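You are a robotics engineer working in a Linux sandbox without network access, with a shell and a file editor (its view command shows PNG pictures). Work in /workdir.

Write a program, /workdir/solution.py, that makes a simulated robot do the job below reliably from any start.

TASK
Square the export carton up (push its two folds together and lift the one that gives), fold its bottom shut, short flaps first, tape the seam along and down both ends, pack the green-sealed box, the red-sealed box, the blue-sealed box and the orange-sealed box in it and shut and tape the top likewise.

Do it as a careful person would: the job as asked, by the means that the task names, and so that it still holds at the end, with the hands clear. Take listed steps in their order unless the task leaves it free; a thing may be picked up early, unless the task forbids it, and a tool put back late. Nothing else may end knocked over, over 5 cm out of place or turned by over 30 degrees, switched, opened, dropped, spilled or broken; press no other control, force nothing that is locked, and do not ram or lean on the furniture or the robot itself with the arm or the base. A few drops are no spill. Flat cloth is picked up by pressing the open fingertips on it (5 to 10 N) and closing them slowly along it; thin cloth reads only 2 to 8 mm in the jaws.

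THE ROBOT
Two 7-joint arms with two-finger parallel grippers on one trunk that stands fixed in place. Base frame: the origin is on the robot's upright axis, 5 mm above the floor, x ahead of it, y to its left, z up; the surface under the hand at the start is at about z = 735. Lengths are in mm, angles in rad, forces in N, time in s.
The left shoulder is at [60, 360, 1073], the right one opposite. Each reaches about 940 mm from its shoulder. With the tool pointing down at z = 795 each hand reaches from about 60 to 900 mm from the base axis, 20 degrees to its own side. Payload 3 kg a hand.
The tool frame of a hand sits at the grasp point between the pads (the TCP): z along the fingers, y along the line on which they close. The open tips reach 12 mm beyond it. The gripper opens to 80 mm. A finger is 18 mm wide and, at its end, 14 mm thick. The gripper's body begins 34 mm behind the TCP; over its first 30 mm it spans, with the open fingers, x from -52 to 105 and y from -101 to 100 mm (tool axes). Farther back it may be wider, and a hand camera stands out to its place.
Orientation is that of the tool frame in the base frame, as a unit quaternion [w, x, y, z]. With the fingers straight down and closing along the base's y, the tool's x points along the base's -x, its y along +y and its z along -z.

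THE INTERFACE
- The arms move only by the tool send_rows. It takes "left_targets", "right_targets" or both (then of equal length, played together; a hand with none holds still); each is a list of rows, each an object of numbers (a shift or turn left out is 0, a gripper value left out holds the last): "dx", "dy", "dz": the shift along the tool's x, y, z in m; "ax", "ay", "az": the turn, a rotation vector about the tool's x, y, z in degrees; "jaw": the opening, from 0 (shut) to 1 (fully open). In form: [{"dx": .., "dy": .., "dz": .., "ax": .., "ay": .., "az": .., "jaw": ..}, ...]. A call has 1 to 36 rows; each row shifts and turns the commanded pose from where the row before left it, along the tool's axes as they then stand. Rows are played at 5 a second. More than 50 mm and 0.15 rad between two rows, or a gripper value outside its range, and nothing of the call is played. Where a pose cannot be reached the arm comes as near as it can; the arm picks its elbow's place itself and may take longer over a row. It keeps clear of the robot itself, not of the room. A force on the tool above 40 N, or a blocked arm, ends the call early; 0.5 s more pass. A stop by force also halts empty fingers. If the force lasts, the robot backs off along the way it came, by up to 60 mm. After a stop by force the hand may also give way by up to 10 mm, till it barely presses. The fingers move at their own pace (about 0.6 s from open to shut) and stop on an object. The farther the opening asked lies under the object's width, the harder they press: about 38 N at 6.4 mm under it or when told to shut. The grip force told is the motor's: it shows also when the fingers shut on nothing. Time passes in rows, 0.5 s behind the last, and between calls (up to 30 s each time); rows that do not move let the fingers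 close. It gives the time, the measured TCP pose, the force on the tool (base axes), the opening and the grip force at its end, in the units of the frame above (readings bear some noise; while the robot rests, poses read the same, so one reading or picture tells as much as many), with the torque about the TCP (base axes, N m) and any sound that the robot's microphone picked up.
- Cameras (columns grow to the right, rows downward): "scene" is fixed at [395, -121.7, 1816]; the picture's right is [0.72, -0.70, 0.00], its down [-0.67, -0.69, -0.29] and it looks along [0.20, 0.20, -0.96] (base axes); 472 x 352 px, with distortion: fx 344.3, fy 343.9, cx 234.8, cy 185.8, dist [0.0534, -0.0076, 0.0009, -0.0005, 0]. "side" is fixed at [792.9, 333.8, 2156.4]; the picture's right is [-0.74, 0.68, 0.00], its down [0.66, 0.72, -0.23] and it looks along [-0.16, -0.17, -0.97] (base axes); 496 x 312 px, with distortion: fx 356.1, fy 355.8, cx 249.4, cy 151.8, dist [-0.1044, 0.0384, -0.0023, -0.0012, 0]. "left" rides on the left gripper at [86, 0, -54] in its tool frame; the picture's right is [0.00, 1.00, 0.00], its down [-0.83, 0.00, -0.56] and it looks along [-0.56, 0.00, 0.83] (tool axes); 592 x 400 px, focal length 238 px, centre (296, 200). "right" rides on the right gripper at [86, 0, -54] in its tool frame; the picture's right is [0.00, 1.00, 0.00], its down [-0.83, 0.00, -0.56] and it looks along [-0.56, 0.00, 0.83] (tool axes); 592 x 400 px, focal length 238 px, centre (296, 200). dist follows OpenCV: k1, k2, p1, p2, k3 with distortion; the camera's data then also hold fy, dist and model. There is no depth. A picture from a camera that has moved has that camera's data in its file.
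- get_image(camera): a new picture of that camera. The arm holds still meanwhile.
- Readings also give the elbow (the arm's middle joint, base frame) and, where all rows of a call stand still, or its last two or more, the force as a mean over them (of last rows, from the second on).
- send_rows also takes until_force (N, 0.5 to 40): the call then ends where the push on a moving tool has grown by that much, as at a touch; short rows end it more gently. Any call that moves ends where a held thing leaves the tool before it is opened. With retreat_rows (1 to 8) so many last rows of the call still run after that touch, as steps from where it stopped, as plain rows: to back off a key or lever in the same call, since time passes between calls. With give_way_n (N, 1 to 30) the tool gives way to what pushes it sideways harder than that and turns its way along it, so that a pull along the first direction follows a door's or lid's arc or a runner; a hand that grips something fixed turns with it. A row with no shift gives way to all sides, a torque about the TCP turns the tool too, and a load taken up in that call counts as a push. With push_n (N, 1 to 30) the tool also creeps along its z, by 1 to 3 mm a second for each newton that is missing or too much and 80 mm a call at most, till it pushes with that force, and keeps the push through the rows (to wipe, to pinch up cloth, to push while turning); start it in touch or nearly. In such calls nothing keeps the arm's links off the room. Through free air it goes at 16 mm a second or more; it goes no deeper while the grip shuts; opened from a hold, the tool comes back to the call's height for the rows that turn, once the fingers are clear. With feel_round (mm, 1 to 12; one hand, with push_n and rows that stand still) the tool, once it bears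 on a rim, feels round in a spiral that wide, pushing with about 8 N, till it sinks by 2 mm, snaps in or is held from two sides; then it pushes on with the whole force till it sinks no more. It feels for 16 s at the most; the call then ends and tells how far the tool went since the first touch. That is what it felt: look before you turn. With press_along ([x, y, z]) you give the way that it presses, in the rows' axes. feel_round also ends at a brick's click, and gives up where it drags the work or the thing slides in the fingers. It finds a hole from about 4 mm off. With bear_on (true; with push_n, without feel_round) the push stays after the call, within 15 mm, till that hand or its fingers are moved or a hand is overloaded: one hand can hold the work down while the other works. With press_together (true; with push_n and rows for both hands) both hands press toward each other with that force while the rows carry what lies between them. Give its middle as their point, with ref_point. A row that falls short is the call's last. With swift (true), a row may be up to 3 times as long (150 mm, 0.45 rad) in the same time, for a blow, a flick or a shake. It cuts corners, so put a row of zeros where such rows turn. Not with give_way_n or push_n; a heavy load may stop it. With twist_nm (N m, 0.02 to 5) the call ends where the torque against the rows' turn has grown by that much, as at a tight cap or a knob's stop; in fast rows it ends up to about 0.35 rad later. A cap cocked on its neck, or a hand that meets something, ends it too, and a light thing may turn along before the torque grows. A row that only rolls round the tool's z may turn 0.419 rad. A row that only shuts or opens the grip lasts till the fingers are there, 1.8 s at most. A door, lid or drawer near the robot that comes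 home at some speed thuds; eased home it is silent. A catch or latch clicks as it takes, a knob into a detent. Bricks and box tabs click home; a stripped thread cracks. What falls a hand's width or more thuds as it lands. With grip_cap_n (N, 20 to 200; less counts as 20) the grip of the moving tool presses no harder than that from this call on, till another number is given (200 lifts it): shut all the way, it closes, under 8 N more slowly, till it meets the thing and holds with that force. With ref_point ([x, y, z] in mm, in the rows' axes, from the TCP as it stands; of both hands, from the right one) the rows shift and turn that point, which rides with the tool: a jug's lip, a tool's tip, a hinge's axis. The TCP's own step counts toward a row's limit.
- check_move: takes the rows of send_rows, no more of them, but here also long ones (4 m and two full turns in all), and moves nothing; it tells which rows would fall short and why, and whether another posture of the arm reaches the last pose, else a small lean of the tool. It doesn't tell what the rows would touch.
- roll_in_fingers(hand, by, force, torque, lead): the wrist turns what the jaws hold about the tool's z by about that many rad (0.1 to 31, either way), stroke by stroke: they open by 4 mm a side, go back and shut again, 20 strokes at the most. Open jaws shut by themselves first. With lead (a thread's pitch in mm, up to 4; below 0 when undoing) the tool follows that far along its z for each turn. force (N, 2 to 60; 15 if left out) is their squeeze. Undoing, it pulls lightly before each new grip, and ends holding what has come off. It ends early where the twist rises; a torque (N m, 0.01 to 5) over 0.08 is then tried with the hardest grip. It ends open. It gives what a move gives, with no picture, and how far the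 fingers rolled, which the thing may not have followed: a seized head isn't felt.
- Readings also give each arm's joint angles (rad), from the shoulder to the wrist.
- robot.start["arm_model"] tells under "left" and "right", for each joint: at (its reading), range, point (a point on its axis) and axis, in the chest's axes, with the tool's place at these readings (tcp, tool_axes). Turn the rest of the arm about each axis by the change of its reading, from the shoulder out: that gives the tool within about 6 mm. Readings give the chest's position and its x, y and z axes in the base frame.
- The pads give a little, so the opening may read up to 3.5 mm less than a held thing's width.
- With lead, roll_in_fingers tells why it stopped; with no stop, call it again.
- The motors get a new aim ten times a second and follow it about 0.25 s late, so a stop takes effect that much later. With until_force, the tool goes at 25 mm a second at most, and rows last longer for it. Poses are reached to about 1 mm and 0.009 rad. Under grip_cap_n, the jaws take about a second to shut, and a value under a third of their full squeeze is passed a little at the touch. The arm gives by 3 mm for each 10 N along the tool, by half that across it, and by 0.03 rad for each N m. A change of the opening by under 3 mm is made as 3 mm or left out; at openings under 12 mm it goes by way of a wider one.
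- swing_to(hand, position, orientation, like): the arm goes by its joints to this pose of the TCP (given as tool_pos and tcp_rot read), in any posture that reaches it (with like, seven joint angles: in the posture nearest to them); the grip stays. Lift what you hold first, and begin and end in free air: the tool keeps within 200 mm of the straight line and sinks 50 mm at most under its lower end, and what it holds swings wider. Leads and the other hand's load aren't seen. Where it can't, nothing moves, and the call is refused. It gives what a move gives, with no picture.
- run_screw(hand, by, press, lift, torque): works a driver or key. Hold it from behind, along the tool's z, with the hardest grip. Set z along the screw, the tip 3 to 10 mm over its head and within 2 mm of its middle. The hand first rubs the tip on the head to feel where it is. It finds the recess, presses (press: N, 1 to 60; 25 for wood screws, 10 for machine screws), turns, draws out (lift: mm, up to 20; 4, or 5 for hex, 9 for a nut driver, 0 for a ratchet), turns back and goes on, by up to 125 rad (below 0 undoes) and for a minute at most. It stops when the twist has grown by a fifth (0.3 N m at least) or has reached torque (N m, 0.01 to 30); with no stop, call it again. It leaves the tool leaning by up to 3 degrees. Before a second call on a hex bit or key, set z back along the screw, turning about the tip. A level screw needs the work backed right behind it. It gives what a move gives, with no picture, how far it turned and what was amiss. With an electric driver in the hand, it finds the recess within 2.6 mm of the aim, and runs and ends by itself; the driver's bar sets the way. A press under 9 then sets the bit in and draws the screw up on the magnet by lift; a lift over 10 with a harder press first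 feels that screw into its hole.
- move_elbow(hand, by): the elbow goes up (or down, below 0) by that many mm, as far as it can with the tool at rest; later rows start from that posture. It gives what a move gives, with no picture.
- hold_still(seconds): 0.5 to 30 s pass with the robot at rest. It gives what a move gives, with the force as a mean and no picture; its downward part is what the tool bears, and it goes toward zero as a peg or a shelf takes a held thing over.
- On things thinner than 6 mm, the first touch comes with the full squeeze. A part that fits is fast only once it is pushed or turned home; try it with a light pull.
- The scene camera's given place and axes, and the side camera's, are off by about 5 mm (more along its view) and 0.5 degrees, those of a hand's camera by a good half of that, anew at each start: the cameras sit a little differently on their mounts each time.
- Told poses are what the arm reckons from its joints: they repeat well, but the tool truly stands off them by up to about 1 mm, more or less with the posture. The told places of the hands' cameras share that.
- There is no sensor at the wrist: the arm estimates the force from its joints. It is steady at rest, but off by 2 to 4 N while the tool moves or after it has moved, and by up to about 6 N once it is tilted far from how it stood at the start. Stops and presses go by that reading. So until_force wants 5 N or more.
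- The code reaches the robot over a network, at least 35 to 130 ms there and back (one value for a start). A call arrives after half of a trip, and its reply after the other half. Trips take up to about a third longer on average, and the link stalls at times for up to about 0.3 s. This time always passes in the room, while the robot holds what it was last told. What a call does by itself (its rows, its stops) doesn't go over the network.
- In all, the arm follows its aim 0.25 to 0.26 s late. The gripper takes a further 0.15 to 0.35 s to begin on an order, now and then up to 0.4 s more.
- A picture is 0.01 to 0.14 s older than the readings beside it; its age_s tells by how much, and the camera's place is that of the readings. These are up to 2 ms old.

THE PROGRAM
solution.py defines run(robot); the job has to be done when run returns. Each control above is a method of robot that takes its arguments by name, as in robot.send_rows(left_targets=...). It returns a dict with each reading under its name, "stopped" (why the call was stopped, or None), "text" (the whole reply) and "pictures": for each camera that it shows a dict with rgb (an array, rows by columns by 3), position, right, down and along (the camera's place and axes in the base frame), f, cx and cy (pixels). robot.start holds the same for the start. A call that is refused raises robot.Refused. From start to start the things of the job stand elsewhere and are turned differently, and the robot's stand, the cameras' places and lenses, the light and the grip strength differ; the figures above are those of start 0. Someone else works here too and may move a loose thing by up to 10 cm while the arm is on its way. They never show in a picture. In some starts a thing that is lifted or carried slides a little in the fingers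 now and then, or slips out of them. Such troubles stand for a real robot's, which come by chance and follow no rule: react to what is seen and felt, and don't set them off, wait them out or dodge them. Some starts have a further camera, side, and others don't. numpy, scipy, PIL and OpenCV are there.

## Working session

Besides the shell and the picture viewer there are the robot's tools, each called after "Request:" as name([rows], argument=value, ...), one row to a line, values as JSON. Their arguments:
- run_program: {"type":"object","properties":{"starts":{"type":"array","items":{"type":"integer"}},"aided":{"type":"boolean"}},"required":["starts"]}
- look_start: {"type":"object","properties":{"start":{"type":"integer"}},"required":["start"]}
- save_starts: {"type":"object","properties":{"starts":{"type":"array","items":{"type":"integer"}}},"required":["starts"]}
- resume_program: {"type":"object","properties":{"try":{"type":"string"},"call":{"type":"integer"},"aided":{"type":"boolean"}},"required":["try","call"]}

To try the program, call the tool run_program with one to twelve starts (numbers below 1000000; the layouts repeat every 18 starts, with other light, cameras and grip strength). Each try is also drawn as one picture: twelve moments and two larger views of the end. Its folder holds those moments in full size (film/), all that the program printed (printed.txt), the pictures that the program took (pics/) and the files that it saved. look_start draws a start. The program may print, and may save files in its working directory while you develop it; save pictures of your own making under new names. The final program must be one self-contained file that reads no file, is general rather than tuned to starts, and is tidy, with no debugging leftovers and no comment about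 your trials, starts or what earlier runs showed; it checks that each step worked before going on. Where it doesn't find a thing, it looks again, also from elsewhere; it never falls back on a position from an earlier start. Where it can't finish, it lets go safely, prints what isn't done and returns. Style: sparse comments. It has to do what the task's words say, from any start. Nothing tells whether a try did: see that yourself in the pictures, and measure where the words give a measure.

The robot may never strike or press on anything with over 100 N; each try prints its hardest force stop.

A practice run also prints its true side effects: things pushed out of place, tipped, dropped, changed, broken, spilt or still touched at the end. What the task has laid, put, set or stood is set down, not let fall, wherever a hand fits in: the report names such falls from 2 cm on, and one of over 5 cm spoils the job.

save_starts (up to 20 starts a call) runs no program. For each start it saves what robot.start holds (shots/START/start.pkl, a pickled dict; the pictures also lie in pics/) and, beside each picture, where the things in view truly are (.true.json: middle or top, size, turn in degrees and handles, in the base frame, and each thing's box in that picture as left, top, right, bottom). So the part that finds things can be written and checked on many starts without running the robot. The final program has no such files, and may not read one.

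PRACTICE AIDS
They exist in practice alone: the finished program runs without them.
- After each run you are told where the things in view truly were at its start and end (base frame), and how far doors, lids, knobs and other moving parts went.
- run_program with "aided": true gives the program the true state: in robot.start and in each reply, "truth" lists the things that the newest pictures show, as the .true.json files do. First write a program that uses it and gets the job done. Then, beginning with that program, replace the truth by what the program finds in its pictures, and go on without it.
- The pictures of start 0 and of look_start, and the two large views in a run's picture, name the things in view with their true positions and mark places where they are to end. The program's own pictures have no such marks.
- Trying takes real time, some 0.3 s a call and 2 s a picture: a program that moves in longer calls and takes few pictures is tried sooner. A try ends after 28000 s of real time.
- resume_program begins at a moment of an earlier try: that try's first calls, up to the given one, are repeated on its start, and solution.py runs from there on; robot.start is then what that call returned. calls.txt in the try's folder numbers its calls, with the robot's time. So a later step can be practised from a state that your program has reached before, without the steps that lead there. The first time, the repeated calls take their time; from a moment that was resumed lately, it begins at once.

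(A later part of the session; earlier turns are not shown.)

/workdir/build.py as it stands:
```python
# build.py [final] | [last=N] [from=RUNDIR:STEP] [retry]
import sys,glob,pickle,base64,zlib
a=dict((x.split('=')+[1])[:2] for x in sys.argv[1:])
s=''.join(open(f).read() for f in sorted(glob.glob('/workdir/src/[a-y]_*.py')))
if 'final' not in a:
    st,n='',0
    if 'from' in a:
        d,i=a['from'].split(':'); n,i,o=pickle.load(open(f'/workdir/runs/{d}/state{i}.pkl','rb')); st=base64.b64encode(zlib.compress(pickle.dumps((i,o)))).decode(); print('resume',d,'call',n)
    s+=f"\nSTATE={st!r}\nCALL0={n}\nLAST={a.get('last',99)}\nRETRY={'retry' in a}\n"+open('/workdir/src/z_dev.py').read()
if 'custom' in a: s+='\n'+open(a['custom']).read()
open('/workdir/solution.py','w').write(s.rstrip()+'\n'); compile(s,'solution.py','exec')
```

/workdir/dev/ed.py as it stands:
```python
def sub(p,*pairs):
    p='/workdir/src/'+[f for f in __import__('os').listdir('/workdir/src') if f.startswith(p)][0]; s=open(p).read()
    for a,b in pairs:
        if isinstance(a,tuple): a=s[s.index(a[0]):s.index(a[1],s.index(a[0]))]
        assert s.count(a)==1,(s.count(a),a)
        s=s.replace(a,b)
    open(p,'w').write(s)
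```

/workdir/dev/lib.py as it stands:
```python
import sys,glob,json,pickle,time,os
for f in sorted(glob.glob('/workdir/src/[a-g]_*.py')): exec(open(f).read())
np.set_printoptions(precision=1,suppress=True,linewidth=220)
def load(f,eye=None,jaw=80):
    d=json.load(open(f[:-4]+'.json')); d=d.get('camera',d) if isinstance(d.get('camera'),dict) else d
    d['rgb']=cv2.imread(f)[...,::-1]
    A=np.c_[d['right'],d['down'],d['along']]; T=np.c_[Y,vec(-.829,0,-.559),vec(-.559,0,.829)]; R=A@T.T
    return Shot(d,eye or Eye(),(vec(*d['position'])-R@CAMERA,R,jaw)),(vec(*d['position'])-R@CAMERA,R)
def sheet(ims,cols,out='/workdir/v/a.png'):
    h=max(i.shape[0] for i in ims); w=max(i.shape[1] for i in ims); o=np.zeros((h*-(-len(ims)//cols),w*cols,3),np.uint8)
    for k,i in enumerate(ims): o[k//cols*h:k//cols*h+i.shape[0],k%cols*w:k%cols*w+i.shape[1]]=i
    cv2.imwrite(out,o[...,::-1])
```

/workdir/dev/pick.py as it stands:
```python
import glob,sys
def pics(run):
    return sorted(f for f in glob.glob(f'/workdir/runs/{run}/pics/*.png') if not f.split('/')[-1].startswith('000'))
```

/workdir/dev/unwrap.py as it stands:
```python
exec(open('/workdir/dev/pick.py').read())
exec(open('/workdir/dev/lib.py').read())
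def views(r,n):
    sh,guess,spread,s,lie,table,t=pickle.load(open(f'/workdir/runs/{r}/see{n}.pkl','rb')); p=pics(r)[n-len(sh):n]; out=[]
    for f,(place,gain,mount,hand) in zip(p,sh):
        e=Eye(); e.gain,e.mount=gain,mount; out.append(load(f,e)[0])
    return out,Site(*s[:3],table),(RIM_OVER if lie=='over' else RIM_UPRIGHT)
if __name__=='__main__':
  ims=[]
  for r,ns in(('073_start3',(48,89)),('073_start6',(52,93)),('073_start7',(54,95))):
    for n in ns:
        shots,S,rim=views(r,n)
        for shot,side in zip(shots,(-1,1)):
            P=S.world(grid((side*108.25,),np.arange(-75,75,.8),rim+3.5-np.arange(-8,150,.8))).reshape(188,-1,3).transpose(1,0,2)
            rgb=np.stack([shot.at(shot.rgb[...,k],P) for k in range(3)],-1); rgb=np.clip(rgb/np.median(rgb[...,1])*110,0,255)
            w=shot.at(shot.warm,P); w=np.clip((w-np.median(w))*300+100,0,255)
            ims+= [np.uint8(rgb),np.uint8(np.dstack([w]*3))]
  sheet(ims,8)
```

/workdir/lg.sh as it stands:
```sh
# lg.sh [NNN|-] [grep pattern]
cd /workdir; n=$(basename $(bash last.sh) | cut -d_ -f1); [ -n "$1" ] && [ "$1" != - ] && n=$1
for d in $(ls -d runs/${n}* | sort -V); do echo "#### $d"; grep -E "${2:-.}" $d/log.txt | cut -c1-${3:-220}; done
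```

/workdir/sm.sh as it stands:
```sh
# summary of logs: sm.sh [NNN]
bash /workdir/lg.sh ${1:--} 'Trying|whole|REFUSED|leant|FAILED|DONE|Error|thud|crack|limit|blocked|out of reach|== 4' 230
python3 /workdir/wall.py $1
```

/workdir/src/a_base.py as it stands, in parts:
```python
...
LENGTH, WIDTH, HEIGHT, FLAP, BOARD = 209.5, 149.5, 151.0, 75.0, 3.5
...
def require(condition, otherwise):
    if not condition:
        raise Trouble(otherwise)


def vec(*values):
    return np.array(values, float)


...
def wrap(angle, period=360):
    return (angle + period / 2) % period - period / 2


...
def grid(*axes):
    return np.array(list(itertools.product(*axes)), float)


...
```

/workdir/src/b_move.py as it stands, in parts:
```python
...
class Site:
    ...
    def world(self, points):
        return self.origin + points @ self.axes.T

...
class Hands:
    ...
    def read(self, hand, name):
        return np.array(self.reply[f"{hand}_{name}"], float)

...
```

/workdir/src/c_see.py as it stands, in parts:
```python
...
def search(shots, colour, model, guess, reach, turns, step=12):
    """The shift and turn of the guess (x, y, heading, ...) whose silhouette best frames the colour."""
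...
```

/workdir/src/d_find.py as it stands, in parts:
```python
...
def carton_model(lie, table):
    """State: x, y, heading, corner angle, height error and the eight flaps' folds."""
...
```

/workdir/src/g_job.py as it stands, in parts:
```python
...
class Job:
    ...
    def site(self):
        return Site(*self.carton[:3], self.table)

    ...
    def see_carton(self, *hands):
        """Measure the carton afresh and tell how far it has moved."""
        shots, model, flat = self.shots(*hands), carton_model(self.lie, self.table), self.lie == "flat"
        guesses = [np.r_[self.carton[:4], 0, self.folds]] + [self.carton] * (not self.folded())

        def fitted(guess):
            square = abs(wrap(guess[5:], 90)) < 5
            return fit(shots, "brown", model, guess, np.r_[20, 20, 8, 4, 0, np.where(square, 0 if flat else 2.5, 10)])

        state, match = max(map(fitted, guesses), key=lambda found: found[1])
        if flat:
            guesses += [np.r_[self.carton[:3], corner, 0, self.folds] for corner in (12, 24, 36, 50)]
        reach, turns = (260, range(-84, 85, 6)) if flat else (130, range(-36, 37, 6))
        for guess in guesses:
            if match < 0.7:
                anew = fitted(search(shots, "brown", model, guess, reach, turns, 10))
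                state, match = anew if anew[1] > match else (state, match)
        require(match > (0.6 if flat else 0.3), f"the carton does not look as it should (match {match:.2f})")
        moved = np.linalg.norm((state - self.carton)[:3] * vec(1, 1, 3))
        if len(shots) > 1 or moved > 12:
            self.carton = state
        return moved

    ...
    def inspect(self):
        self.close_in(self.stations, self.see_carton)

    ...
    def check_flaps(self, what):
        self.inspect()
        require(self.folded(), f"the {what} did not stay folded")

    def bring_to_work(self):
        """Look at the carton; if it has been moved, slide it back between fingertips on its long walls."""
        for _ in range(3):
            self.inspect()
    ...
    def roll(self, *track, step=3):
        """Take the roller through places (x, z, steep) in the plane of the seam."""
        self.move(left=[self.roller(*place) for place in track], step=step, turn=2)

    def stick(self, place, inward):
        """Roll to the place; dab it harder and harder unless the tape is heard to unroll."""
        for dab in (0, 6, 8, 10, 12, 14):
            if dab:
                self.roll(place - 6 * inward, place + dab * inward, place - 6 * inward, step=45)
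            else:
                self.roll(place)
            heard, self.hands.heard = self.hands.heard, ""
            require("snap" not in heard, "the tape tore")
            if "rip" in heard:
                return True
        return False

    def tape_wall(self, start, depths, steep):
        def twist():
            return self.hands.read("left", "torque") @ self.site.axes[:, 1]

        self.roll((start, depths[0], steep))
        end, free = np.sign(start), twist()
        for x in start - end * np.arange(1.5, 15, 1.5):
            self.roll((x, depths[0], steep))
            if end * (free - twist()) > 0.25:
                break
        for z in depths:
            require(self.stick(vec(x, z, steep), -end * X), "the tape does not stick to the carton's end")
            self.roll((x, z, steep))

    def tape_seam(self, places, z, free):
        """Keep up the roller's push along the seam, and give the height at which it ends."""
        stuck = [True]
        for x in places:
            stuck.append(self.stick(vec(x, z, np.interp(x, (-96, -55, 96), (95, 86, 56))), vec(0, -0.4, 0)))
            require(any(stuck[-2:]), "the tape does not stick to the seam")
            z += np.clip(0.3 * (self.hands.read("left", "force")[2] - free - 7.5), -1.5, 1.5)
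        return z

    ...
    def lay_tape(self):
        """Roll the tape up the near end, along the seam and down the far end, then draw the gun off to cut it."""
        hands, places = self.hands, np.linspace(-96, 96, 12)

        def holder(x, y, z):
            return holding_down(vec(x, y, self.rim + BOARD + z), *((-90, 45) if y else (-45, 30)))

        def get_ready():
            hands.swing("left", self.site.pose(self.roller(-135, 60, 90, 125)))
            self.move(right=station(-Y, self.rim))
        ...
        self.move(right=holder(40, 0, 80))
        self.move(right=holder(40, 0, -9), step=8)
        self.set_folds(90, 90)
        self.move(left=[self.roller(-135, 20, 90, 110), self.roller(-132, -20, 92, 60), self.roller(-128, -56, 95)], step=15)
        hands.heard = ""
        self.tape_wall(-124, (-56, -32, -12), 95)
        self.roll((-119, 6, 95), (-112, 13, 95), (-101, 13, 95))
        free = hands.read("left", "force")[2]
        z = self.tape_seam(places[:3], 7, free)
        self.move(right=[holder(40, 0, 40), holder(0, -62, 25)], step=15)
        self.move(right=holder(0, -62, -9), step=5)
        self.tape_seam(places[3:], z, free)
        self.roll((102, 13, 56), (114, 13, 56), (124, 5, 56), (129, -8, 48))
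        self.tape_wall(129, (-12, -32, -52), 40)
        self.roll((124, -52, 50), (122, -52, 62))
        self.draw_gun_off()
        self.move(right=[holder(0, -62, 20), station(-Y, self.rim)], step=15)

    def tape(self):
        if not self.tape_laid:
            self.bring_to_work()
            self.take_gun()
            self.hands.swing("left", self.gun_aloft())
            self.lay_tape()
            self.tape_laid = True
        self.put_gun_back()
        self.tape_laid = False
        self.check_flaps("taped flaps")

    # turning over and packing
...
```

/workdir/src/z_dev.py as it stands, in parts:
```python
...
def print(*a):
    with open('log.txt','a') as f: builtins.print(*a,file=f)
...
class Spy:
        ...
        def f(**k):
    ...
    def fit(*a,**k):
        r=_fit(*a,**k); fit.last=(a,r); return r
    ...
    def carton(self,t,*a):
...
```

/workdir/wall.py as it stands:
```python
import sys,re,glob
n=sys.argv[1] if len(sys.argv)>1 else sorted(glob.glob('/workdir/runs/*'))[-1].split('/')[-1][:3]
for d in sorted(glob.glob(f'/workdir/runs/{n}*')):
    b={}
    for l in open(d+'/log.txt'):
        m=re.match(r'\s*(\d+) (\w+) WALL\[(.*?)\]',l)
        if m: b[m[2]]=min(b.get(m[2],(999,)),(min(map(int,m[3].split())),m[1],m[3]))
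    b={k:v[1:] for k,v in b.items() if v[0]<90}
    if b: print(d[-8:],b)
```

```bash
cd /workdir && cat > dev/t9.py <<'EOF'
__name__='x'
exec(open('/workdir/dev/unwrap.py').read())
for r in ('073_start3','073_start6','073_start7'):
    ns=sorted(int(f.split('see')[-1][:-4]) for f in glob.glob(f'/workdir/runs/{r}/see*.pkl')); last=None
    for n in ns:
        sh,guess,spread,s,lie,table,t=pickle.load(open(f'/workdir/runs/{r}/see{n}.pkl','rb'))
        if lie not in('over','upright') or len(sh)<2: continue
        shots,S,rim=views(r,n); o=''
        if last is not None and abs(last-guess[5:]).max()>28:
            g=np.r_[guess[:5],last]; sq=abs(wrap(last,90))<5
            a=fit(shots,'brown',carton_model(lie,table),guess,spread); b=fit(shots,'brown',carton_model(lie,table),g,np.r_[20,20,8,4,0,np.where(sq,2.5,10)])
            o+=f'want {a[1]:.2f} {np.int32(a[0][5:])} prev {b[1]:.2f} {np.int32(b[0][5:])}'
        last=s[5:13]
        if guess[5 if lie=='over' else 9]>=50:
            line=grid(np.linspace(-88,88,6),(0,),(rim+3.5,))
            def at(shot,ys): return shot.at(cv2.blur(shot.warm,(3,3)),S.world(line[:,None]+grid((0,),ys,(0,)))).mean(axis=1)
            o+=f' f{guess[5 if lie=="over" else 9]:.0f} '+' '.join(str(np.int32(100*(at(x,(-18,-14,-10,10,14,18))-at(x,(-44,-38,-32,32,38,44))))) for x in shots)
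        if o: print(r[-6:],n,o)
EOF
python3 dev/t9.py
```

```text
start3 27 want 0.74 [-50   0 -50   0   1   2   1   3] prev 0.66 [0 0 1 0 1 3 1 4]
start3 31 want 0.83 [-50  85 -49  85   1   2   2   3] prev 0.57 [-50   0 -49   0   1   3   2   4]
start3 35 want 0.68 [48 80 48 80  3  2  3  3] prev 0.32 [-57  85 -50  85   3   3   3   4] f50 [0 0 0 0 0 0] [0 0 0 0 0 0]
start3 37  f50 [1 0 0 0 0 0] [0 0 0 0 0 0]
start3 46 want 0.69 [89 90 89 90  3  3  3  3] prev 0.71 [77 82 77 82  3  3  3  3] f90 [62 60 59 53 58 59] [51 50 53 55 55 56]
start3 48  f90 [50 58 63 65 64 61] [64 64 64 63 56 49]
start3 50  f90 [64 61 58 53 59 60] [50 50 53 54 55 56]
start3 56 want 0.63 [ 90  90  90  90 -50   1 -50   0] prev 0.54 [90 90 90 90  2  1  0  1]
start3 72 want 0.83 [ 90  90  90  90 -49  60 -50  61] prev 0.51 [ 90  90  90  90 -49   1 -50   2]
start3 76 want 0.61 [90 90 90 90 46 79 48 80] prev 0.23 [ 90  90  90  90 -42  60 -47  61] f50 [0 0 0 0 0 0] [0 0 0 0 0 0]
start3 78  f50 [0 0 0 0 0 0] [0 0 0 0 0 0]
start3 87 want 0.65 [90 90 90 90 89 90 89 90] prev 0.69 [90 90 90 90 78 84 76 83] f90 [63 59 55 53 57 59] [50 50 52 53 53 54]
start3 89  f90 [42 56 63 64 60 61] [62 63 64 63 54 48]
start6 31 want 0.70 [-50   0 -50   0   0   2   1   3] prev 0.62 [1 2 3 0 1 3 1 3]
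start6 35 want 0.80 [-50  85 -49  85   0   2   2   3] prev 0.55 [-50   0 -49   0   0   2   2   4]
start6 39 want 0.66 [48 80 49 80  2  2  2  2] prev 0.33 [-50  85 -49  85   2   2   3   3] f50 [0 0 0 0 0 0] [0 0 0 0 0 0]
start6 41  f50 [0 0 0 0 0 0] [1 0 0 0 0 0]
start6 50 want 0.71 [89 90 90 90  3  3  3  3] prev 0.75 [77 83 77 84  3  3  3  3] f90 [59 50 49 55 55 37] [50 52 53 53 53 53]
start6 52  f90 [62 63 64 64 62 56] [61 60 61 61 57 49]
start6 54  f90 [57 50 51 56 54 34] [50 52 53 52 52 53]
start6 60 want 0.64 [ 90  90  90  90 -50   1 -50   0] prev 0.54 [90 90 90 90  4  2  1  0]
start6 76 want 0.81 [ 90  90  90  90 -49  63 -50  62] prev 0.47 [ 90  90  90  90 -49   1 -50   0]
start6 80 want 0.61 [90 90 90 90 47 80 48 80] prev 0.22 [ 90  90  90  90 -49  62 -50  61] f50 [0 0 0 0 0 0] [0 0 0 0 0 0]
start6 82  f50 [0 0 0 0 0 0] [0 0 0 0 0 0]
start6 91 want 0.52 [90 90 90 90 90 90 89 90] prev 0.63 [90 90 90 90 78 80 78 83] f90 [54 45 49 55 48 34] [49 51 52 52 51 50]
start6 93  f90 [61 62 61 63 61 56] [59 59 59 61 58 49]
start7 33 want 0.69 [-50   1 -50   0   2   3   0   3] prev 0.65 [0 1 3 1 3 3 0 4]
start7 37 want 0.78 [-50  85 -49  85   2   2   1   3] prev 0.54 [-50   1 -50   0   2   4   1   3]
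start7 41 want 0.66 [48 80 47 80  3  2  2  3] prev 0.33 [-59  85 -49  85   4   3   2   4] f50 [0 0 0 0 0 0] [0 0 0 0 0 0]
start7 43  f50 [0 0 0 0 0 0] [0 0 0 0 0 0]
start7 52 want 0.74 [90 90 89 90  3  2  3  4] prev 0.70 [76 84 77 83  4  3  3  4] f90 [61 59 59 58 55 45] [52 52 56 57 56 55]
start7 54  f90 [55 48 41 53 60 59] [56 56 55 53 50 45]
start7 56  f90 [62 60 60 57 55 45] [52 52 55 57 58 58]
start7 62 want 0.69 [ 90  90  90  90 -50   1 -50   0] prev 0.57 [90 90 90 90  4  1  0  1]
start7 78 want 0.81 [ 90  90  90  90 -50  61 -50  60] prev 0.52 [ 90  90  90  90 -50   1 -50   0]
start7 82 want 0.61 [90 90 90 90 46 80 47 80] prev 0.18 [ 90  90  90  90 -63  60 -58  60] f50 [0 0 0 0 0 0] [0 0 0 0 0 0]
start7 84  f50 [0 0 0 0 0 0] [0 0 0 0 0 0]
start7 93 want 0.49 [90 90 90 90 90 90 89 90] prev 0.57 [90 90 90 90 78 84 76 80] f90 [61 60 59 57 54 42] [51 52 54 56 56 55]
start7 95  f90 [54 52 48 53 56 56] [53 54 54 53 50 46]
```

```bash
cd /workdir && cat > /tmp/e.py <<'EOF'
exec(open('/workdir/dev/ed.py').read())
sub('g',
(('''        state, match = max(map(fitted''','''        require(match > (0.6 if flat'''),
'''        if flat:
            guesses += [np.r_[self.carton[:3], corner, 0, self.folds] for corner in (15, 30, 45)]
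        reach, turns = (260, range(-84, 85, 6)) if flat else (130, range(-36, 37, 6))
        searched = (search(shots, "brown", model, guess, reach, turns, 10) for guess in guesses)
        state, match = self.carton, 0
        for found in map(fitted, itertools.chain(guesses, searched)):
            state, match = found if found[1] > match + 0.06 else (state, match)
            if match > 0.7:
                break
'''),
('self.roll((124, -52, 50), (122, -52, 62))','self.roll((122, -52, 50), (118, -52, 63))'),
('then draw the gun off to cut it','and tip the gun onto its blade there'),
('''        self.check_flaps("taped flaps")
''','''        self.inspect()
        seam = grid(np.linspace(-88, 88, 6), (-16, -12, -8, 8, 12, 16), (self.rim + BOARD,)).reshape(6, 6, 3)
        tint = [shot.at(shot.warm, self.site.world(seam)) - shot.at(shot.warm, self.site.world(seam * vec(1, 4, 1)))
                for shot in self.shots()]
        require(np.mean(tint, axis=2).max(axis=0).min() > 0.15, "the seam is not taped over")
'''),
(('''        for dab in (0, 6, 8''','''    def tape_wall'''),
'''        dabs = [(place - 6 * inward, place + depth * inward, place - 6 * inward) for depth in range(6, 17, 2)]
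        for track in [(place,)] + dabs:
            self.roll(*track, step=3 if len(track) == 1 else 45)
            heard, self.hands.heard = self.hands.heard, ""
            require("snap" not in heard, "the tape tore")
            if "rip" in heard:
                return True
        return False

'''),
('''            z += np.clip(0.3 * (self.hands.read("left", "force")[2] - free - 7.5), -1.5, 1.5)''',
'''            z += np.clip(0.3 * (self.hands.read("left", "force")[2] - free - 7.5), -1.2, 1.2)'''),
('self.tape_seam(places[:3], 7, free)','self.tape_seam(places[:3], 6, free)'))
EOF
python3 /tmp/e.py && python3 build.py retry
```

```text
(no output)
```

Request:
run_program(starts=[5,8,9,10,11,12], aided=true)

```text
start 5: the program ran to its end; ended at 990 s after 483 calls; force stops 0; side effects: none; picture: runs/089_start5/film.png
truly, at the start (base frame, mm): green-sealed box middle [642.0, -141.0, 806.0], turned 147.0 degrees; export carton inside top [571.0, 281.0, 817.0], turned -101.0 degrees; red-sealed box middle [608.0, -188.0, 806.0], turned 147.0 degrees; blue-sealed box middle [578.0, -238.0, 806.0], turned 147.0 degrees; orange-sealed box middle [545.0, -285.0, 806.0], turned 147.0 degrees; export carton left wall middle [645.0, 298.0, 747.0], turned to 2.0 degrees (shut 90.0, open 0.0); export carton left bottom flap middle [537.0, 318.0, 747.0], turned to 0.0 degrees (shut 90.0, open 0.0); ribbed foam stand middle [594.0, -214.0, 756.0], turned 147.0 degrees; export carton front bottom flap middle [528.0, 289.0, 741.0], turned to 0.0 degrees (shut 90.0, open 0.0); export carton back wall middle [612.0, 121.0, 750.0], turned to 178.0 degrees (shut 90.0, open 0.0); export carton left top flap middle [753.0, 278.0, 747.0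], turned to 0.0 degrees (shut 90.0, open 0.0); export carton back bottom flap middle [500.0, 142.0, 750.0], turned to 0.0 degrees (shut 90.0, open 0.0); export carton front top flap middle [752.0, 248.0, 741.0], turned to 0.0 degrees (shut 90.0, open 0.0); export carton right wall middle [607.0, 92.0, 743.0], turned to 2.0 degrees (shut 90.0, open 0.0); export carton right bottom flap middle [499.0, 112.0, 743.0], turned to -0.0 degrees (shut 90.0, open 0.0); export carton back top flap middle [724.0, 101.0, 750.0], turned to 0.0 degrees (shut 90.0, open 0.0)
truly, at the end (base frame, mm): export carton middle [435.0, -24.0, 816.0], turned 157.0 degrees; green-sealed box middle [490.0, 99.0, 809.0], turned 157.0 degrees; export carton inside top [464.0, 46.0, 747.0], turned 157.0 degrees; red-sealed box middle [479.0, 76.0, 809.0], turned 157.0 degrees; blue-sealed box middle [469.0, 53.0, 809.0], turned 157.0 degrees; orange-sealed box middle [453.0, 11.0, 809.0], turned 157.0 degrees; export carton back top flap middle [477.0, 83.0, 892.0], turned to 90.2 degrees (shut 90.0, open 0.0); export carton front top flap middle [450.0, 11.0, 892.0], turned to 90.3 degrees (shut 90.0, open 0.0); export carton left top flap middle [526.0, 20.0, 888.0], turned to 89.9 degrees (shut 90.0, open 0.0); export carton right top flap middle [400.0, 74.0, 888.0], turned to 90.0 degrees (shut 90.0, open 0.0); export carton back wall middle [492.0, 118.0, 816.0], turned to 91.1 degrees (shut 90.0, open 0.0); export carton left wall middle [562.0, 6.0, 816.0], turned to 88.9 degrees (shut 90.0, open 0.0); export carton right wall middle [365.0, 88.0, 816.0], turned to 88.9 degrees (shut 90.0, open 0.0); export carton back bottom flap middle [477.0, 83.0, 741.0], turned to 90.0 degrees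 (shut 90.0, open 0.0); export carton front bottom flap middle [450.0, 11.0, 741.0], turned to 90.0 degrees (shut 90.0, open 0.0); export carton left bottom flap middle [526.0, 20.0, 744.0], turned to 89.7 degrees (shut 90.0, open 0.0)
truly, parts that move: export carton left wall turns from 90 (shut) to 0 (open) degrees: 2 at the start, 2 to 135 on the way, 88.9 at the end; export carton left bottom flap turns from 90 (shut) to 0 (open) degrees: 0 at the start, 0 to 141.4 on the way, 89.7 at the end; export carton front bottom flap turns from 90 (shut) to 0 (open) degrees: 0 at the start, -91.1 to 90.3 on the way, 90 at the end; export carton back wall turns from 90 (shut) to 0 (open) degrees: 178 at the start, 45 to 178 on the way, 91.1 at the end; export carton left top flap turns from 90 (shut) to 0 (open) degrees: 0 at the start, 0 to 94.9 on the way, 89.9 at the end; export carton back bottom flap turns from 90 (shut) to 0 (open) degrees: 0 at the start, -91.5 to 90.3 on the way, 90 at the end; export carton front top flap turns from 90 (shut) to 0 (open) degrees: 0 at the start, -91 to 90.3 on the way, 90.3 at the end; export carton right wall turns from 90 (shut) to 0 (open) degrees: 2 at the start, 2 to 89.2 on the way, 88.9 at the end

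start 8: the program ran to its end; ended at 168 s after 97 calls; force stops 0; side effects: none; picture: runs/089_start8/film.png
truly, at the start (base frame, mm): green-sealed box middle [700.0, -84.0, 812.0], turned 167.0 degrees; export carton inside top [590.0, 284.0, 823.0], turned -116.0 degrees; red-sealed box middle [684.0, -140.0, 812.0], turned 167.0 degrees; blue-sealed box middle [673.0, -197.0, 812.0], turned 167.0 degrees; orange-sealed box middle [658.0, -253.0, 812.0], turned 167.0 degrees; export carton left bottom flap middle [567.0, 328.0, 753.0], turned to 0.0 degrees (shut 90.0, open 0.0); ribbed foam stand middle [680.0, -169.0, 762.0], turned 167.0 degrees; export carton front bottom flap middle [550.0, 303.0, 747.0], turned to 0.0 degrees (shut 90.0, open 0.0); export carton left wall middle [666.0, 281.0, 753.0], turned to 2.0 degrees (shut 90.0, open 0.0); export carton back bottom flap middle [485.0, 168.0, 756.0], turned to 0.0 degrees (shut 90.0, open 0.0); export carton back wall middle [588.0, 118.0, 756.0], turned to 178.0 degrees (shut 90.0, open 0.0); export carton right bottom flap middle [476.0, 139.0, 749.0], turned to -0.0 degrees (shut 90.0, open 0.0); export carton right wall middle [575.0, 91.0, 749.0], turned to 2.0 degrees (shut 90.0, open 0.0); export carton left top flap middle [765.0, 233.0, 753.0], turned to 0.0 degrees (shut 90.0, open 0.0); export carton front top flap middle [755.0, 204.0, 747.0], turned to 0.0 degrees (shut 90.0, open 0.0); export carton back top flap middle [690.0, 69.0, 756.0], turned to 0.0 degrees (shut 90.0, open 0.0)
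truly, at the end (base frame, mm): green-sealed box middle [700.0, -84.0, 812.0], turned 167.0 degrees; export carton inside top [450.0, 140.0, 848.0], turned -102.0 degrees; red-sealed box middle [684.0, -140.0, 812.0], turned 167.0 degrees; blue-sealed box middle [673.0, -197.0, 812.0], turned 167.0 degrees; orange-sealed box middle [658.0, -253.0, 812.0], turned 167.0 degrees; export carton back top flap middle [598.0, -43.0, 891.0], turned to -1.4 degrees (shut 90.0, open 0.0); export carton right top flap middle [596.0, -75.0, 872.0], turned to 2.2 degrees (shut 90.0, open 0.0); export carton back wall middle [498.0, -21.0, 841.0], turned to 167.9 degrees (shut 90.0, open 0.0); export carton right wall middle [500.0, -54.0, 823.0], turned to 12.1 degrees (shut 90.0, open 0.0); export carton left top flap middle [640.0, 131.0, 874.0], turned to -0.1 degrees (shut 90.0, open 0.0); export carton left wall middle [543.0, 152.0, 827.0], turned to 12.1 degrees (shut 90.0, open 0.0); export carton front top flap middle [644.0, 97.0, 859.0], turned to 0.2 degrees (shut 90.0, open 0.0); export carton back bottom flap middle [398.0, 1.0, 792.0], turned to -0.4 degrees (shut 90.0, open 0.0); export carton right bottom flap middle [403.0, -33.0, 776.0], turned to 1.0 degrees (shut 90.0, open 0.0); export carton left bottom flap middle [446.0, 174.0, 780.0], turned to -1.5 degrees (shut 90.0, open 0.0); export carton front bottom flap middle [443.0, 141.0, 761.0], turned to 2.5 degrees (shut 90.0, open 0.0)
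truly, parts that move: export carton left bottom flap turns from 90 (shut) to 0 (open) degrees: 0 at the start, -1.5 to 0 on the way, -1.5 at the end; export carton front bottom flap turns from 90 (shut) to 0 (open) degrees: 0 at the start, 0 to 2.5 on the way, 2.5 at the end; export carton left wall turns from 90 (shut) to 0 (open) degrees: 2 at the start, 2 to 63.2 on the way, 12.1 at the end; export carton back bottom flap turns from 90 (shut) to 0 (open) degrees: 0 at the start, -0.4 to 0 on the way, -0.4 at the end; export carton back wall turns from 90 (shut) to 0 (open) degrees: 178 at the start, 116.8 to 178 on the way, 167.9 at the end; export carton right bottom flap turns from 90 (shut) to 0 (open) degrees: -0 at the start, -0 to 1 on the way, 1 at the end; export carton right wall turns from 90 (shut) to 0 (open) degrees: 2 at the start, 2 to 63.2 on the way, 12.1 at the end; export carton left top flap turns from 90 (shut) to 0 (open) degrees: 0 at the start, -0.1 to 0.1 on the way, -0.1 at the end

start 9: the program ran to its end; ended at 1009 s after 493 calls; force stops 0; side effects: none; picture: runs/089_start9/film.png
truly, at the start (base frame, mm): green-sealed box middle [757.0, -89.0, 810.0], turned -164.0 degrees; export carton inside top [470.0, 300.0, 821.0], turned -124.0 degrees; red-sealed box middle [770.0, -145.0, 810.0], turned -164.0 degrees; blue-sealed box middle [788.0, -200.0, 810.0], turned -164.0 degrees; orange-sealed box middle [802.0, -257.0, 810.0], turned -164.0 degrees; export carton left top flap middle [636.0, 225.0, 751.0], turned to 0.0 degrees (shut 90.0, open 0.0); export carton left wall middle [545.0, 286.0, 751.0], turned to 2.0 degrees (shut 90.0, open 0.0); export carton front top flap middle [622.0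, 198.0, 745.0], turned to 0.0 degrees (shut 90.0, open 0.0); export carton back wall middle [444.0, 137.0, 754.0], turned to 178.0 degrees (shut 90.0, open 0.0); export carton back top flap middle [539.0, 73.0, 754.0], turned to 0.0 degrees (shut 90.0, open 0.0); export carton right top flap middle [519.0, 50.0, 747.0], turned to -0.0 degrees (shut 90.0, open 0.0); export carton right wall middle [427.0, 111.0, 747.0], turned to 2.0 degrees (shut 90.0, open 0.0); export carton left bottom flap middle [453.0, 347.0, 751.0], turned to 0.0 degrees (shut 90.0, open 0.0); export carton front bottom flap middle [433.0, 324.0, 745.0], turned to 0.0 degrees (shut 90.0, open 0.0); export carton back bottom flap middle [350.0, 200.0, 754.0], turned to 0.0 degrees (shut 90.0, open 0.0); export carton right bottom flap middle [336.0, 173.0, 747.0], turned to -0.0 degrees (shut 90.0, open 0.0)
truly, at the end (base frame, mm): export carton middle [495.0, -51.0, 820.0], turned 169.0 degrees; green-sealed box middle [527.0, 79.0, 813.0], turned -12.0 degrees; export carton inside top [510.0, 24.0, 751.0], turned 169.0 degrees; red-sealed box middle [519.0, 55.0, 813.0], turned -12.0 degrees; blue-sealed box middle [514.0, 30.0, 813.0], turned -12.0 degrees; orange-sealed box middle [505.0, -14.0, 813.0], turned -12.0 degrees; export carton front top flap middle [502.0, -14.0, 896.0], turned to 90.3 degrees (shut 90.0, open 0.0); export carton back top flap middle [515.0, 62.0, 896.0], turned to 90.2 degrees (shut 90.0, open 0.0); export carton left top flap middle [576.0, 10.0, 892.0], turned to 89.9 degrees (shut 90.0, open 0.0); export carton right top flap middle [442.0, 38.0, 892.0], turned to 90.0 degrees (shut 90.0, open 0.0); export carton back wall middle [523.0, 100.0, 820.0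], turned to 91.0 degrees (shut 90.0, open 0.0); export carton left wall middle [614.0, 3.0, 820.0], turned to 89.0 degrees (shut 90.0, open 0.0); export carton right wall middle [404.0, 45.0, 820.0], turned to 89.0 degrees (shut 90.0, open 0.0); export carton front bottom flap middle [502.0, -14.0, 745.0], turned to 90.0 degrees (shut 90.0, open 0.0); export carton back bottom flap middle [515.0, 62.0, 745.0], turned to 90.0 degrees (shut 90.0, open 0.0); export carton left bottom flap middle [576.0, 10.0, 748.0], turned to 89.7 degrees (shut 90.0, open 0.0)
truly, parts that move: export carton left top flap turns from 90 (shut) to 0 (open) degrees: 0 at the start, 0 to 94.3 on the way, 89.9 at the end; export carton left wall turns from 90 (shut) to 0 (open) degrees: 2 at the start, 2 to 135 on the way, 89 at the end; export carton front top flap turns from 90 (shut) to 0 (open) degrees: 0 at the start, -90.7 to 90.3 on the way, 90.3 at the end; export carton back wall turns from 90 (shut) to 0 (open) degrees: 178 at the start, 45 to 178 on the way, 91 at the end; export carton back top flap turns from 90 (shut) to 0 (open) degrees: 0 at the start, -91.4 to 90.3 on the way, 90.2 at the end; export carton right top flap turns from 90 (shut) to 0 (open) degrees: -0 at the start, -0 to 94.1 on the way, 90 at the end; export carton right wall turns from 90 (shut) to 0 (open) degrees: 2 at the start, 2 to 135 on the way, 89 at the end; export carton left bottom flap turns from 90 (shut) to 0 (open) degrees: 0 at the start, 0 to 140.7 on the way, 89.7 at the end

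start 10: the program ran to its end; ended at 561 s after 281 calls; force stops 0; side effects: none; picture: runs/089_start10/film.png
truly, at the start (base frame, mm): green-sealed box middle [592.0, -68.0, 803.0], turned -148.0 degrees; export carton inside top [525.0, 267.0, 814.0], turned -149.0 degrees; red-sealed box middle [621.0, -118.0, 803.0], turned -148.0 degrees; blue-sealed box middle [654.0, -166.0, 803.0], turned -148.0 degrees; orange-sealed box middle [683.0, -216.0, 803.0], turned -148.0 degrees; ribbed foam stand middle [638.0, -142.0, 753.0], turned -148.0 degrees; export carton back wall middle [432.0, 130.0, 747.0], turned to 178.0 degrees (shut 90.0, open 0.0); export carton back bottom flap middle [374.0, 228.0, 747.0], turned to 0.0 degrees (shut 90.0, open 0.0); export carton left bottom flap middle [530.0, 317.0, 744.0], turned to 0.0 degrees (shut 90.0, open 0.0); export carton left wall middle [587.0, 223.0, 744.0], turned to 2.0 degrees (shut 90.0, open 0.0); export carton front bottom flap middle [502.0, 305.0, 738.0], turned to 0.0 degrees (shut 90.0, open 0.0); export carton left top flap middle [643.0, 129.0, 744.0], turned to 0.0 degrees (shut 90.0, open 0.0); export carton back top flap middle [491.0, 33.0, 747.0], turned to 0.0 degrees (shut 90.0, open 0.0); export carton front top flap middle [620.0, 110.0, 738.0], turned to 0.0 degrees (shut 90.0, open 0.0)
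truly, at the end (base frame, mm): export carton middle [472.0, 87.0, 887.0], turned -12.0 degrees; green-sealed box middle [592.0, -68.0, 803.0], turned -148.0 degrees; export carton inside top [487.0, 162.0, 957.0], turned -12.0 degrees; red-sealed box middle [621.0, -118.0, 803.0], turned -148.0 degrees; blue-sealed box middle [654.0, -166.0, 803.0], turned -148.0 degrees; orange-sealed box middle [683.0, -216.0, 803.0], turned -148.0 degrees; export carton front bottom flap middle [479.0, 124.0, 963.0], turned to 90.3 degrees (shut 90.0, open 0.0); export carton right bottom flap middle [556.0, 149.0, 959.0], turned to 90.0 degrees (shut 90.0, open 0.0); export carton left bottom flap middle [421.0, 176.0, 959.0], turned to 90.0 degrees (shut 90.0, open 0.0); export carton back bottom flap middle [498.0, 200.0, 963.0], turned to 90.2 degrees (shut 90.0, open 0.0); export carton right wall middle [593.0, 140.0, 887.0], turned to 88.9 degrees (shut 90.0, open 0.0); export carton left wall middle [384.0, 184.0, 887.0], turned to 88.9 degrees (shut 90.0, open 0.0); export carton back wall middle [506.0, 237.0, 887.0], turned to 91.1 degrees (shut 90.0, open 0.0); export carton front top flap middle [472.0, 88.0, 774.0], turned to 1.1 degrees (shut 90.0, open 0.0); export carton right top flap middle [593.0, 140.0, 778.0], turned to -0.1 degrees (shut 90.0, open 0.0); export carton left top flap middle [385.0, 184.0, 778.0], turned to 1.3 degrees (shut 90.0, open 0.0)
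truly, parts that move: export carton back wall turns from 90 (shut) to 0 (open) degrees: 178 at the start, 45 to 178 on the way, 91.1 at the end; export carton back bottom flap turns from 90 (shut) to 0 (open) degrees: 0 at the start, -91.3 to 90.3 on the way, 90.2 at the end; export carton left bottom flap turns from 90 (shut) to 0 (open) degrees: 0 at the start, 0 to 141.2 on the way, 90 at the end; export carton left wall turns from 90 (shut) to 0 (open) degrees: 2 at the start, 2 to 135 on the way, 88.9 at the end; export carton front bottom flap turns from 90 (shut) to 0 (open) degrees: 0 at the start, -90.8 to 90.3 on the way, 90.3 at the end; export carton left top flap turns from 90 (shut) to 0 (open) degrees: 0 at the start, 0 to 1.4 on the way, 1.3 at the end; export carton back top flap turns from 90 (shut) to 0 (open) degrees: 0 at the start, 0 to 1.6 on the way, 1.3 at the end; export carton front top flap turns from 90 (shut) to 0 (open) degrees: 0 at the start, 0 to 3.4 on the way, 1.1 at the end

start 11: the program ran to its end; ended at 278 s after 144 calls; force stops 6, the hardest at 45 N; side effects: none; picture: runs/089_start11/film.png
truly, at the start (base frame, mm): green-sealed box middle [574.0, -50.0, 807.0], turned -149.0 degrees; export carton inside top [523.0, 294.0, 818.0], turned -87.0 degrees; red-sealed box middle [602.0, -100.0, 807.0], turned -149.0 degrees; blue-sealed box middle [634.0, -149.0, 807.0], turned -149.0 degrees; orange-sealed box middle [662.0, -200.0, 807.0], turned -149.0 degrees; ribbed foam stand middle [619.0, -124.0, 757.0], turned -149.0 degrees; export carton left wall middle [591.0, 327.0, 748.0], turned to 2.0 degrees (shut 90.0, open 0.0); export carton left bottom flap middle [481.0, 322.0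, 748.0], turned to 0.0 degrees (shut 90.0, open 0.0); export carton front bottom flap middle [479.0, 291.0, 742.0], turned to 0.0 degrees (shut 90.0, open 0.0); export carton left top flap middle [701.0, 332.0, 748.0], turned to 0.0 degrees (shut 90.0, open 0.0); export carton back wall middle [600.0, 147.0, 751.0], turned to 178.0 degrees (shut 90.0, open 0.0); export carton back bottom flap middle [486.0, 142.0, 751.0], turned to 0.0 degrees (shut 90.0, open 0.0); export carton front top flap middle [706.0, 302.0, 742.0], turned to 0.0 degrees (shut 90.0, open 0.0); export carton right wall middle [601.0, 117.0, 744.0], turned to 2.0 degrees (shut 90.0, open 0.0); export carton right bottom flap middle [491.0, 112.0, 744.0], turned to -0.0 degrees (shut 90.0, open 0.0); export carton back top flap middle [714.0, 153.0, 751.0], turned to 0.0 degrees (shut 90.0, open 0.0)
truly, at the end (base frame, mm): export carton middle [426.0, 197.0, 849.0], turned -171.0 degrees; green-sealed box middle [574.0, -50.0, 807.0], turned -149.0 degrees; export carton inside top [491.0, 278.0, 849.0], turned -171.0 degrees; red-sealed box middle [602.0, -100.0, 807.0], turned -149.0 degrees; blue-sealed box middle [634.0, -149.0, 807.0], turned -149.0 degrees; orange-sealed box middle [662.0, -200.0, 807.0], turned -149.0 degrees; export carton right wall middle [502.0, 209.0, 955.0], turned to 90.1 degrees (shut 90.0, open 0.0); export carton right top flap middle [519.0, 100.0, 955.0], turned to 1.0 degrees (shut 90.0, open 0.0); export carton right bottom flap middle [484.0, 318.0, 955.0], turned to -0.1 degrees (shut 90.0, open 0.0); export carton back wall middle [578.0, 221.0, 848.0], turned to 89.9 degrees (shut 90.0, open 0.0); export carton back top flap middle [597.0, 109.0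, 848.0], turned to -0.8 degrees (shut 90.0, open 0.0); export carton back bottom flap middle [560.0, 334.0, 848.0], turned to 0.5 degrees (shut 90.0, open 0.0); export carton front top flap middle [445.0, 85.0, 849.0], turned to 1.0 degrees (shut 90.0, open 0.0); export carton front bottom flap middle [409.0, 309.0, 849.0], turned to 1.1 degrees (shut 90.0, open 0.0); export carton left wall middle [502.0, 209.0, 742.0], turned to 90.1 degrees (shut 90.0, open 0.0); export carton left top flap middle [520.0, 101.0, 742.0], turned to 0.1 degrees (shut 90.0, open 0.0)
truly, parts that move: export carton left wall turns from 90 (shut) to 0 (open) degrees: 2 at the start, 2 to 135 on the way, 90.1 at the end; export carton left bottom flap turns from 90 (shut) to 0 (open) degrees: 0 at the start, -2 to 0.3 on the way, 0 at the end; export carton front bottom flap turns from 90 (shut) to 0 (open) degrees: 0 at the start, -0.6 to 1.4 on the way, 1.1 at the end; export carton left top flap turns from 90 (shut) to 0 (open) degrees: 0 at the start, -2.2 to 0.1 on the way, 0.1 at the end; export carton back wall turns from 90 (shut) to 0 (open) degrees: 178 at the start, 45 to 178 on the way, 89.9 at the end; export carton back bottom flap turns from 90 (shut) to 0 (open) degrees: 0 at the start, 0 to 1 on the way, 0.5 at the end; export carton front top flap turns from 90 (shut) to 0 (open) degrees: 0 at the start, 0 to 2 on the way, 1 at the end; export carton right wall turns from 90 (shut) to 0 (open) degrees: 2 at the start, 2 to 135 on the way, 90.1 at the end

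start 12: the program ran to its end; ended at 1044 s after 511 calls; force stops 0; side effects: none; picture: runs/089_start12/film.png
truly, at the start (base frame, mm): green-sealed box middle [792.0, -320.0, 816.0], turned 12.0 degrees; export carton inside top [545.0, 274.0, 827.0], turned -164.0 degrees; red-sealed box middle [782.0, -263.0, 816.0], turned 12.0 degrees; blue-sealed box middle [768.0, -207.0, 816.0], turned 12.0 degrees; orange-sealed box middle [758.0, -150.0, 816.0], turned 12.0 degrees; export carton left wall middle [593.0, 216.0, 757.0], turned to 2.0 degrees (shut 90.0, open 0.0); export carton left bottom flap middle [563.0, 321.0, 757.0], turned to 0.0 degrees (shut 90.0, open 0.0); export carton front bottom flap middle [533.0, 317.0, 750.0], turned to 0.0 degrees (shut 90.0, open 0.0); export carton back wall middle [420.0, 166.0, 759.0], turned to 178.0 degrees (shut 90.0, open 0.0); export carton left top flap middle [623.0, 110.0, 757.0], turned to 0.0 degrees (shut 90.0, open 0.0); export carton front top flap middle [595.0, 98.0, 750.0], turned to 0.0 degrees (shut 90.0, open 0.0); export carton back bottom flap middle [389.0, 276.0, 759.0], turned to 0.0 degrees (shut 90.0, open 0.0); export carton right wall middle [390.0, 158.0, 753.0], turned to 2.0 degrees (shut 90.0, open 0.0); export carton back top flap middle [451.0, 57.0, 759.0], turned to 0.0 degrees (shut 90.0, open 0.0); export carton right top flap middle [421.0, 52.0, 753.0], turned to -0.0 degrees (shut 90.0, open 0.0)
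truly, at the end (base frame, mm): export carton middle [496.0, -36.0, 826.0], turned 168.0 degrees; green-sealed box middle [526.0, 98.0, 819.0], turned 168.0 degrees; export carton inside top [512.0, 39.0, 756.0], turned 168.0 degrees; red-sealed box middle [523.0, 73.0, 819.0], turned 168.0 degrees; blue-sealed box middle [516.0, 48.0, 819.0], turned 168.0 degrees; orange-sealed box middle [508.0, 4.0, 819.0], turned 168.0 degrees; export carton front top flap middle [504.0, 2.0, 901.0], turned to 90.3 degrees (shut 90.0, open 0.0); export carton back top flap middle [518.0, 78.0, 901.0], turned to 90.2 degrees (shut 90.0, open 0.0); export carton left top flap middle [578.0, 25.0, 898.0], turned to 90.0 degrees (shut 90.0, open 0.0); export carton right top flap middle [444.0, 54.0, 898.0], turned to 90.0 degrees (shut 90.0, open 0.0); export carton back wall middle [525.0, 115.0, 826.0], turned to 90.9 degrees (shut 90.0, open 0.0); export carton right wall middle [406.0, 62.0, 826.0], turned to 89.1 degrees (shut 90.0, open 0.0); export carton left wall middle [615.0, 18.0, 826.0], turned to 89.1 degrees (shut 90.0, open 0.0); export carton front bottom flap middle [504.0, 2.0, 750.0], turned to 90.0 degrees (shut 90.0, open 0.0); export carton back bottom flap middle [518.0, 78.0, 750.0], turned to 90.0 degrees (shut 90.0, open 0.0); export carton left bottom flap middle [578.0, 25.0, 754.0], turned to 89.7 degrees (shut 90.0, open 0.0)
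truly, parts that move: export carton left wall turns from 90 (shut) to 0 (open) degrees: 2 at the start, 2 to 135 on the way, 89.1 at the end; export carton left bottom flap turns from 90 (shut) to 0 (open) degrees: 0 at the start, 0 to 140.1 on the way, 89.7 at the end; export carton front bottom flap turns from 90 (shut) to 0 (open) degrees: 0 at the start, -91.2 to 90.3 on the way, 90 at the end; export carton back wall turns from 90 (shut) to 0 (open) degrees: 178 at the start, 45 to 178 on the way, 90.9 at the end; export carton left top flap turns from 90 (shut) to 0 (open) degrees: 0 at the start, 0 to 95.9 on the way, 90 at the end; export carton front top flap turns from 90 (shut) to 0 (open) degrees: 0 at the start, -90.9 to 90.3 on the way, 90.3 at the end; export carton back bottom flap turns from 90 (shut) to 0 (open) degrees: 0 at the start, -91.3 to 90.3 on the way, 90 at the end; export carton right wall turns from 90 (shut) to 0 (open) degrees: 2 at the start, 2 to 135 on the way, 89.1 at the end
```

```bash
cd /workdir && bash sm.sh
```

```text
#### runs/089_start5
== 4 square the carton up call 41 t 56.8 [465.  60. -24.]
DONE t 989.3
#### runs/089_start8
== 4 square the carton up call 41 t 56.5 [465.  40. -24.]
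  78 open_carton l F[1 -1 -1] w79.8 r F[-1 0 -2] w8.3 near[51 1 53] far[68 1 411] L[-163 115] R[68 385] th2 right hand out of reach, approached as far as the arm can: row 10 (row 10: the arm is stretched; short by 10.0 mm and 0.03
Trying to square the carton up: the right hand fell short of its pose
Trying to square the carton up: the carton does not look as it should (match 0.59)
Trying to square the carton up: the carton does not look as it should (match 0.40)
Trying to square the carton up: the carton does not look as it should (match 0.47)
FAILED square the carton up
#### runs/089_start9
== 4 square the carton up call 41 t 53.7 [510.  40. -12.]
  459 hover_over_gun swing l F[1 3 1] w0.0 c[0 -1 1] yaw0  in[24 -70 -123]  heard: thud stopped (left hand): the held thing left the tool
Trying to tape the top: stopped (left hand): the held thing left the tool; the commanded pose is now the measured one
DONE t 1008.9
#### runs/089_start10
== 4 square the carton up call 40 t 55.1 [495. 160. -12.]
  240 draw_gun_off l F[0 0 -2] w0.0 T-0.16 c[-2 1 1] yaw2   heard: thud stopped in row 8 (left hand): the held thing left the tool
Trying to tape the bottom: stopped in row 8 (left hand): the held thing left the tool; the commanded pose is now the measured one
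Trying to tape the bottom: the tape gun is not in view
Trying to tape the bottom: the tape gun is not in view
Trying to tape the bottom: the tape gun is not in view
FAILED tape the bottom
#### runs/089_start11
== 4 square the carton up call 41 t 53.5 [495. 180. -16.]
  69 open_carton l F[-1 2 0] w80.1 r F[-1 -5 0] w60.3 near[-178 -2 5] far[181 2 8] L[-189 15] R[154 23] th2 stopped in row 11 (left hand): the force on the tool passed its limit at 40 N (the readings are from after the stop)
  70 open_carton l F[-1 5 0] w80.1 r F[-1 -6 1] w61.5 near[-177 -2 6] far[182 3 7] L[-188 15] R[154 24] th2 stopped in row 5 (left hand): the force on the tool passed its limit at 40 N (the readings are from after the stop)
  71 open_carton l F[-2 4 1] w80.1 r F[-2 -6 0] w61.5 near[-176 -3 4] far[182 2 17] L[-187 14] R[154 35] th5 stopped in row 3 (left hand): the force on the tool passed its limit at 42 N (the readings are from after the stop)
Trying to square the carton up: stopped in row 3 (left hand): the force on the tool passed its limit at 42 N (the readings are from after the stop); the commanded pose is now the measured one
  74 overview swing r F[0 -1 -1] w60.3  heard: thud, thud
  87 open_carton l F[0 6 0] w80.1 r F[-3 -7 1] w58.2 near[-178 -1 6] far[181 2 7] L[-189 15] R[154 24] th2 stopped in row 11 (left hand): the force on the tool passed its limit at 40 N (the readings are from after the stop)
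  88 open_carton l F[-1 8 2] w80.1 r F[-2 -11 1] w61.8 near[-177 -2 5] far[182 2 9] L[-187 15] R[154 26] th2 stopped in row 7 (left hand): the force on the tool passed its limit at 45 N (the readings are from after the stop)
  89 open_carton l F[-2 6 -2] w80.1 r F[-2 -7 1] w61.2 near[-176 -2 4] far[182 2 19] L[-187 14] R[154 37] th5 stopped in row 3 (left hand): the force on the tool passed its limit at 45 N (the readings are from after the stop)
Trying to square the carton up: stopped in row 3 (left hand): the force on the tool passed its limit at 45 N (the readings are from after the stop); the commanded pose is now the measured one
  91 overview l F[-1 -1 0] w80.1 r F[-2 -1 1] w60.0  heard: thud, thud
  137 square_up r F[-2 0 4] w29.7 th90 right hand out of reach, approached as far as the arm can: row 23 (row 23: the arm is stretched; short by 4.0 mm and 0.0 rad)
Trying to square the carton up: the right hand fell short of its pose
  138 back_off r F[-2 -1 0] w29.7  right hand out of reach, approached as far as the arm can: row 2 (row 2: the arm is stretched; short by 13.0 mm and 0.0 rad)
  139 back_off r F[0 -1 0] w29.7  right hand out of reach, approached as far as the arm can: row 2 (row 2: the arm is stretched; short by 13.0 mm and 0.0 rad)
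  140 back_off r F[-2 -1 0] w29.7  right hand out of reach, approached as far as the arm can: row 2 (row 2: the arm is stretched; short by 13.0 mm and 0.0 rad)
  141 overview r F[-2 0 -1] w29.7  right hand out of reach, approached as far as the arm can: row 1 (row 1: the arm is stretched; short by 19.0 mm and 0.0 rad)
Trying to square the carton up: the right hand fell short of its pose
  142 back_off r F[0 -1 -2] w29.7  right hand out of reach, approached as far as the arm can: row 1 (row 1: the arm is stretched; short by 8.0 mm and 0.0 rad)
  143 back_off r F[-1 0 -1] w29.7  right hand out of reach, approached as far as the arm can: row 2 (row 2: the arm is stretched; short by 13.0 mm and 0.0 rad)
  144 back_off r F[-1 0 0] w29.7  right hand out of reach, approached as far as the arm can: row 1 (row 1: the arm is stretched; short by 7.0 mm and 0.0 rad)
FAILED square the carton up
#### runs/089_start12
== 4 square the carton up call 41 t 56.9 [510.  40. -12.]
DONE t 1043.1
```

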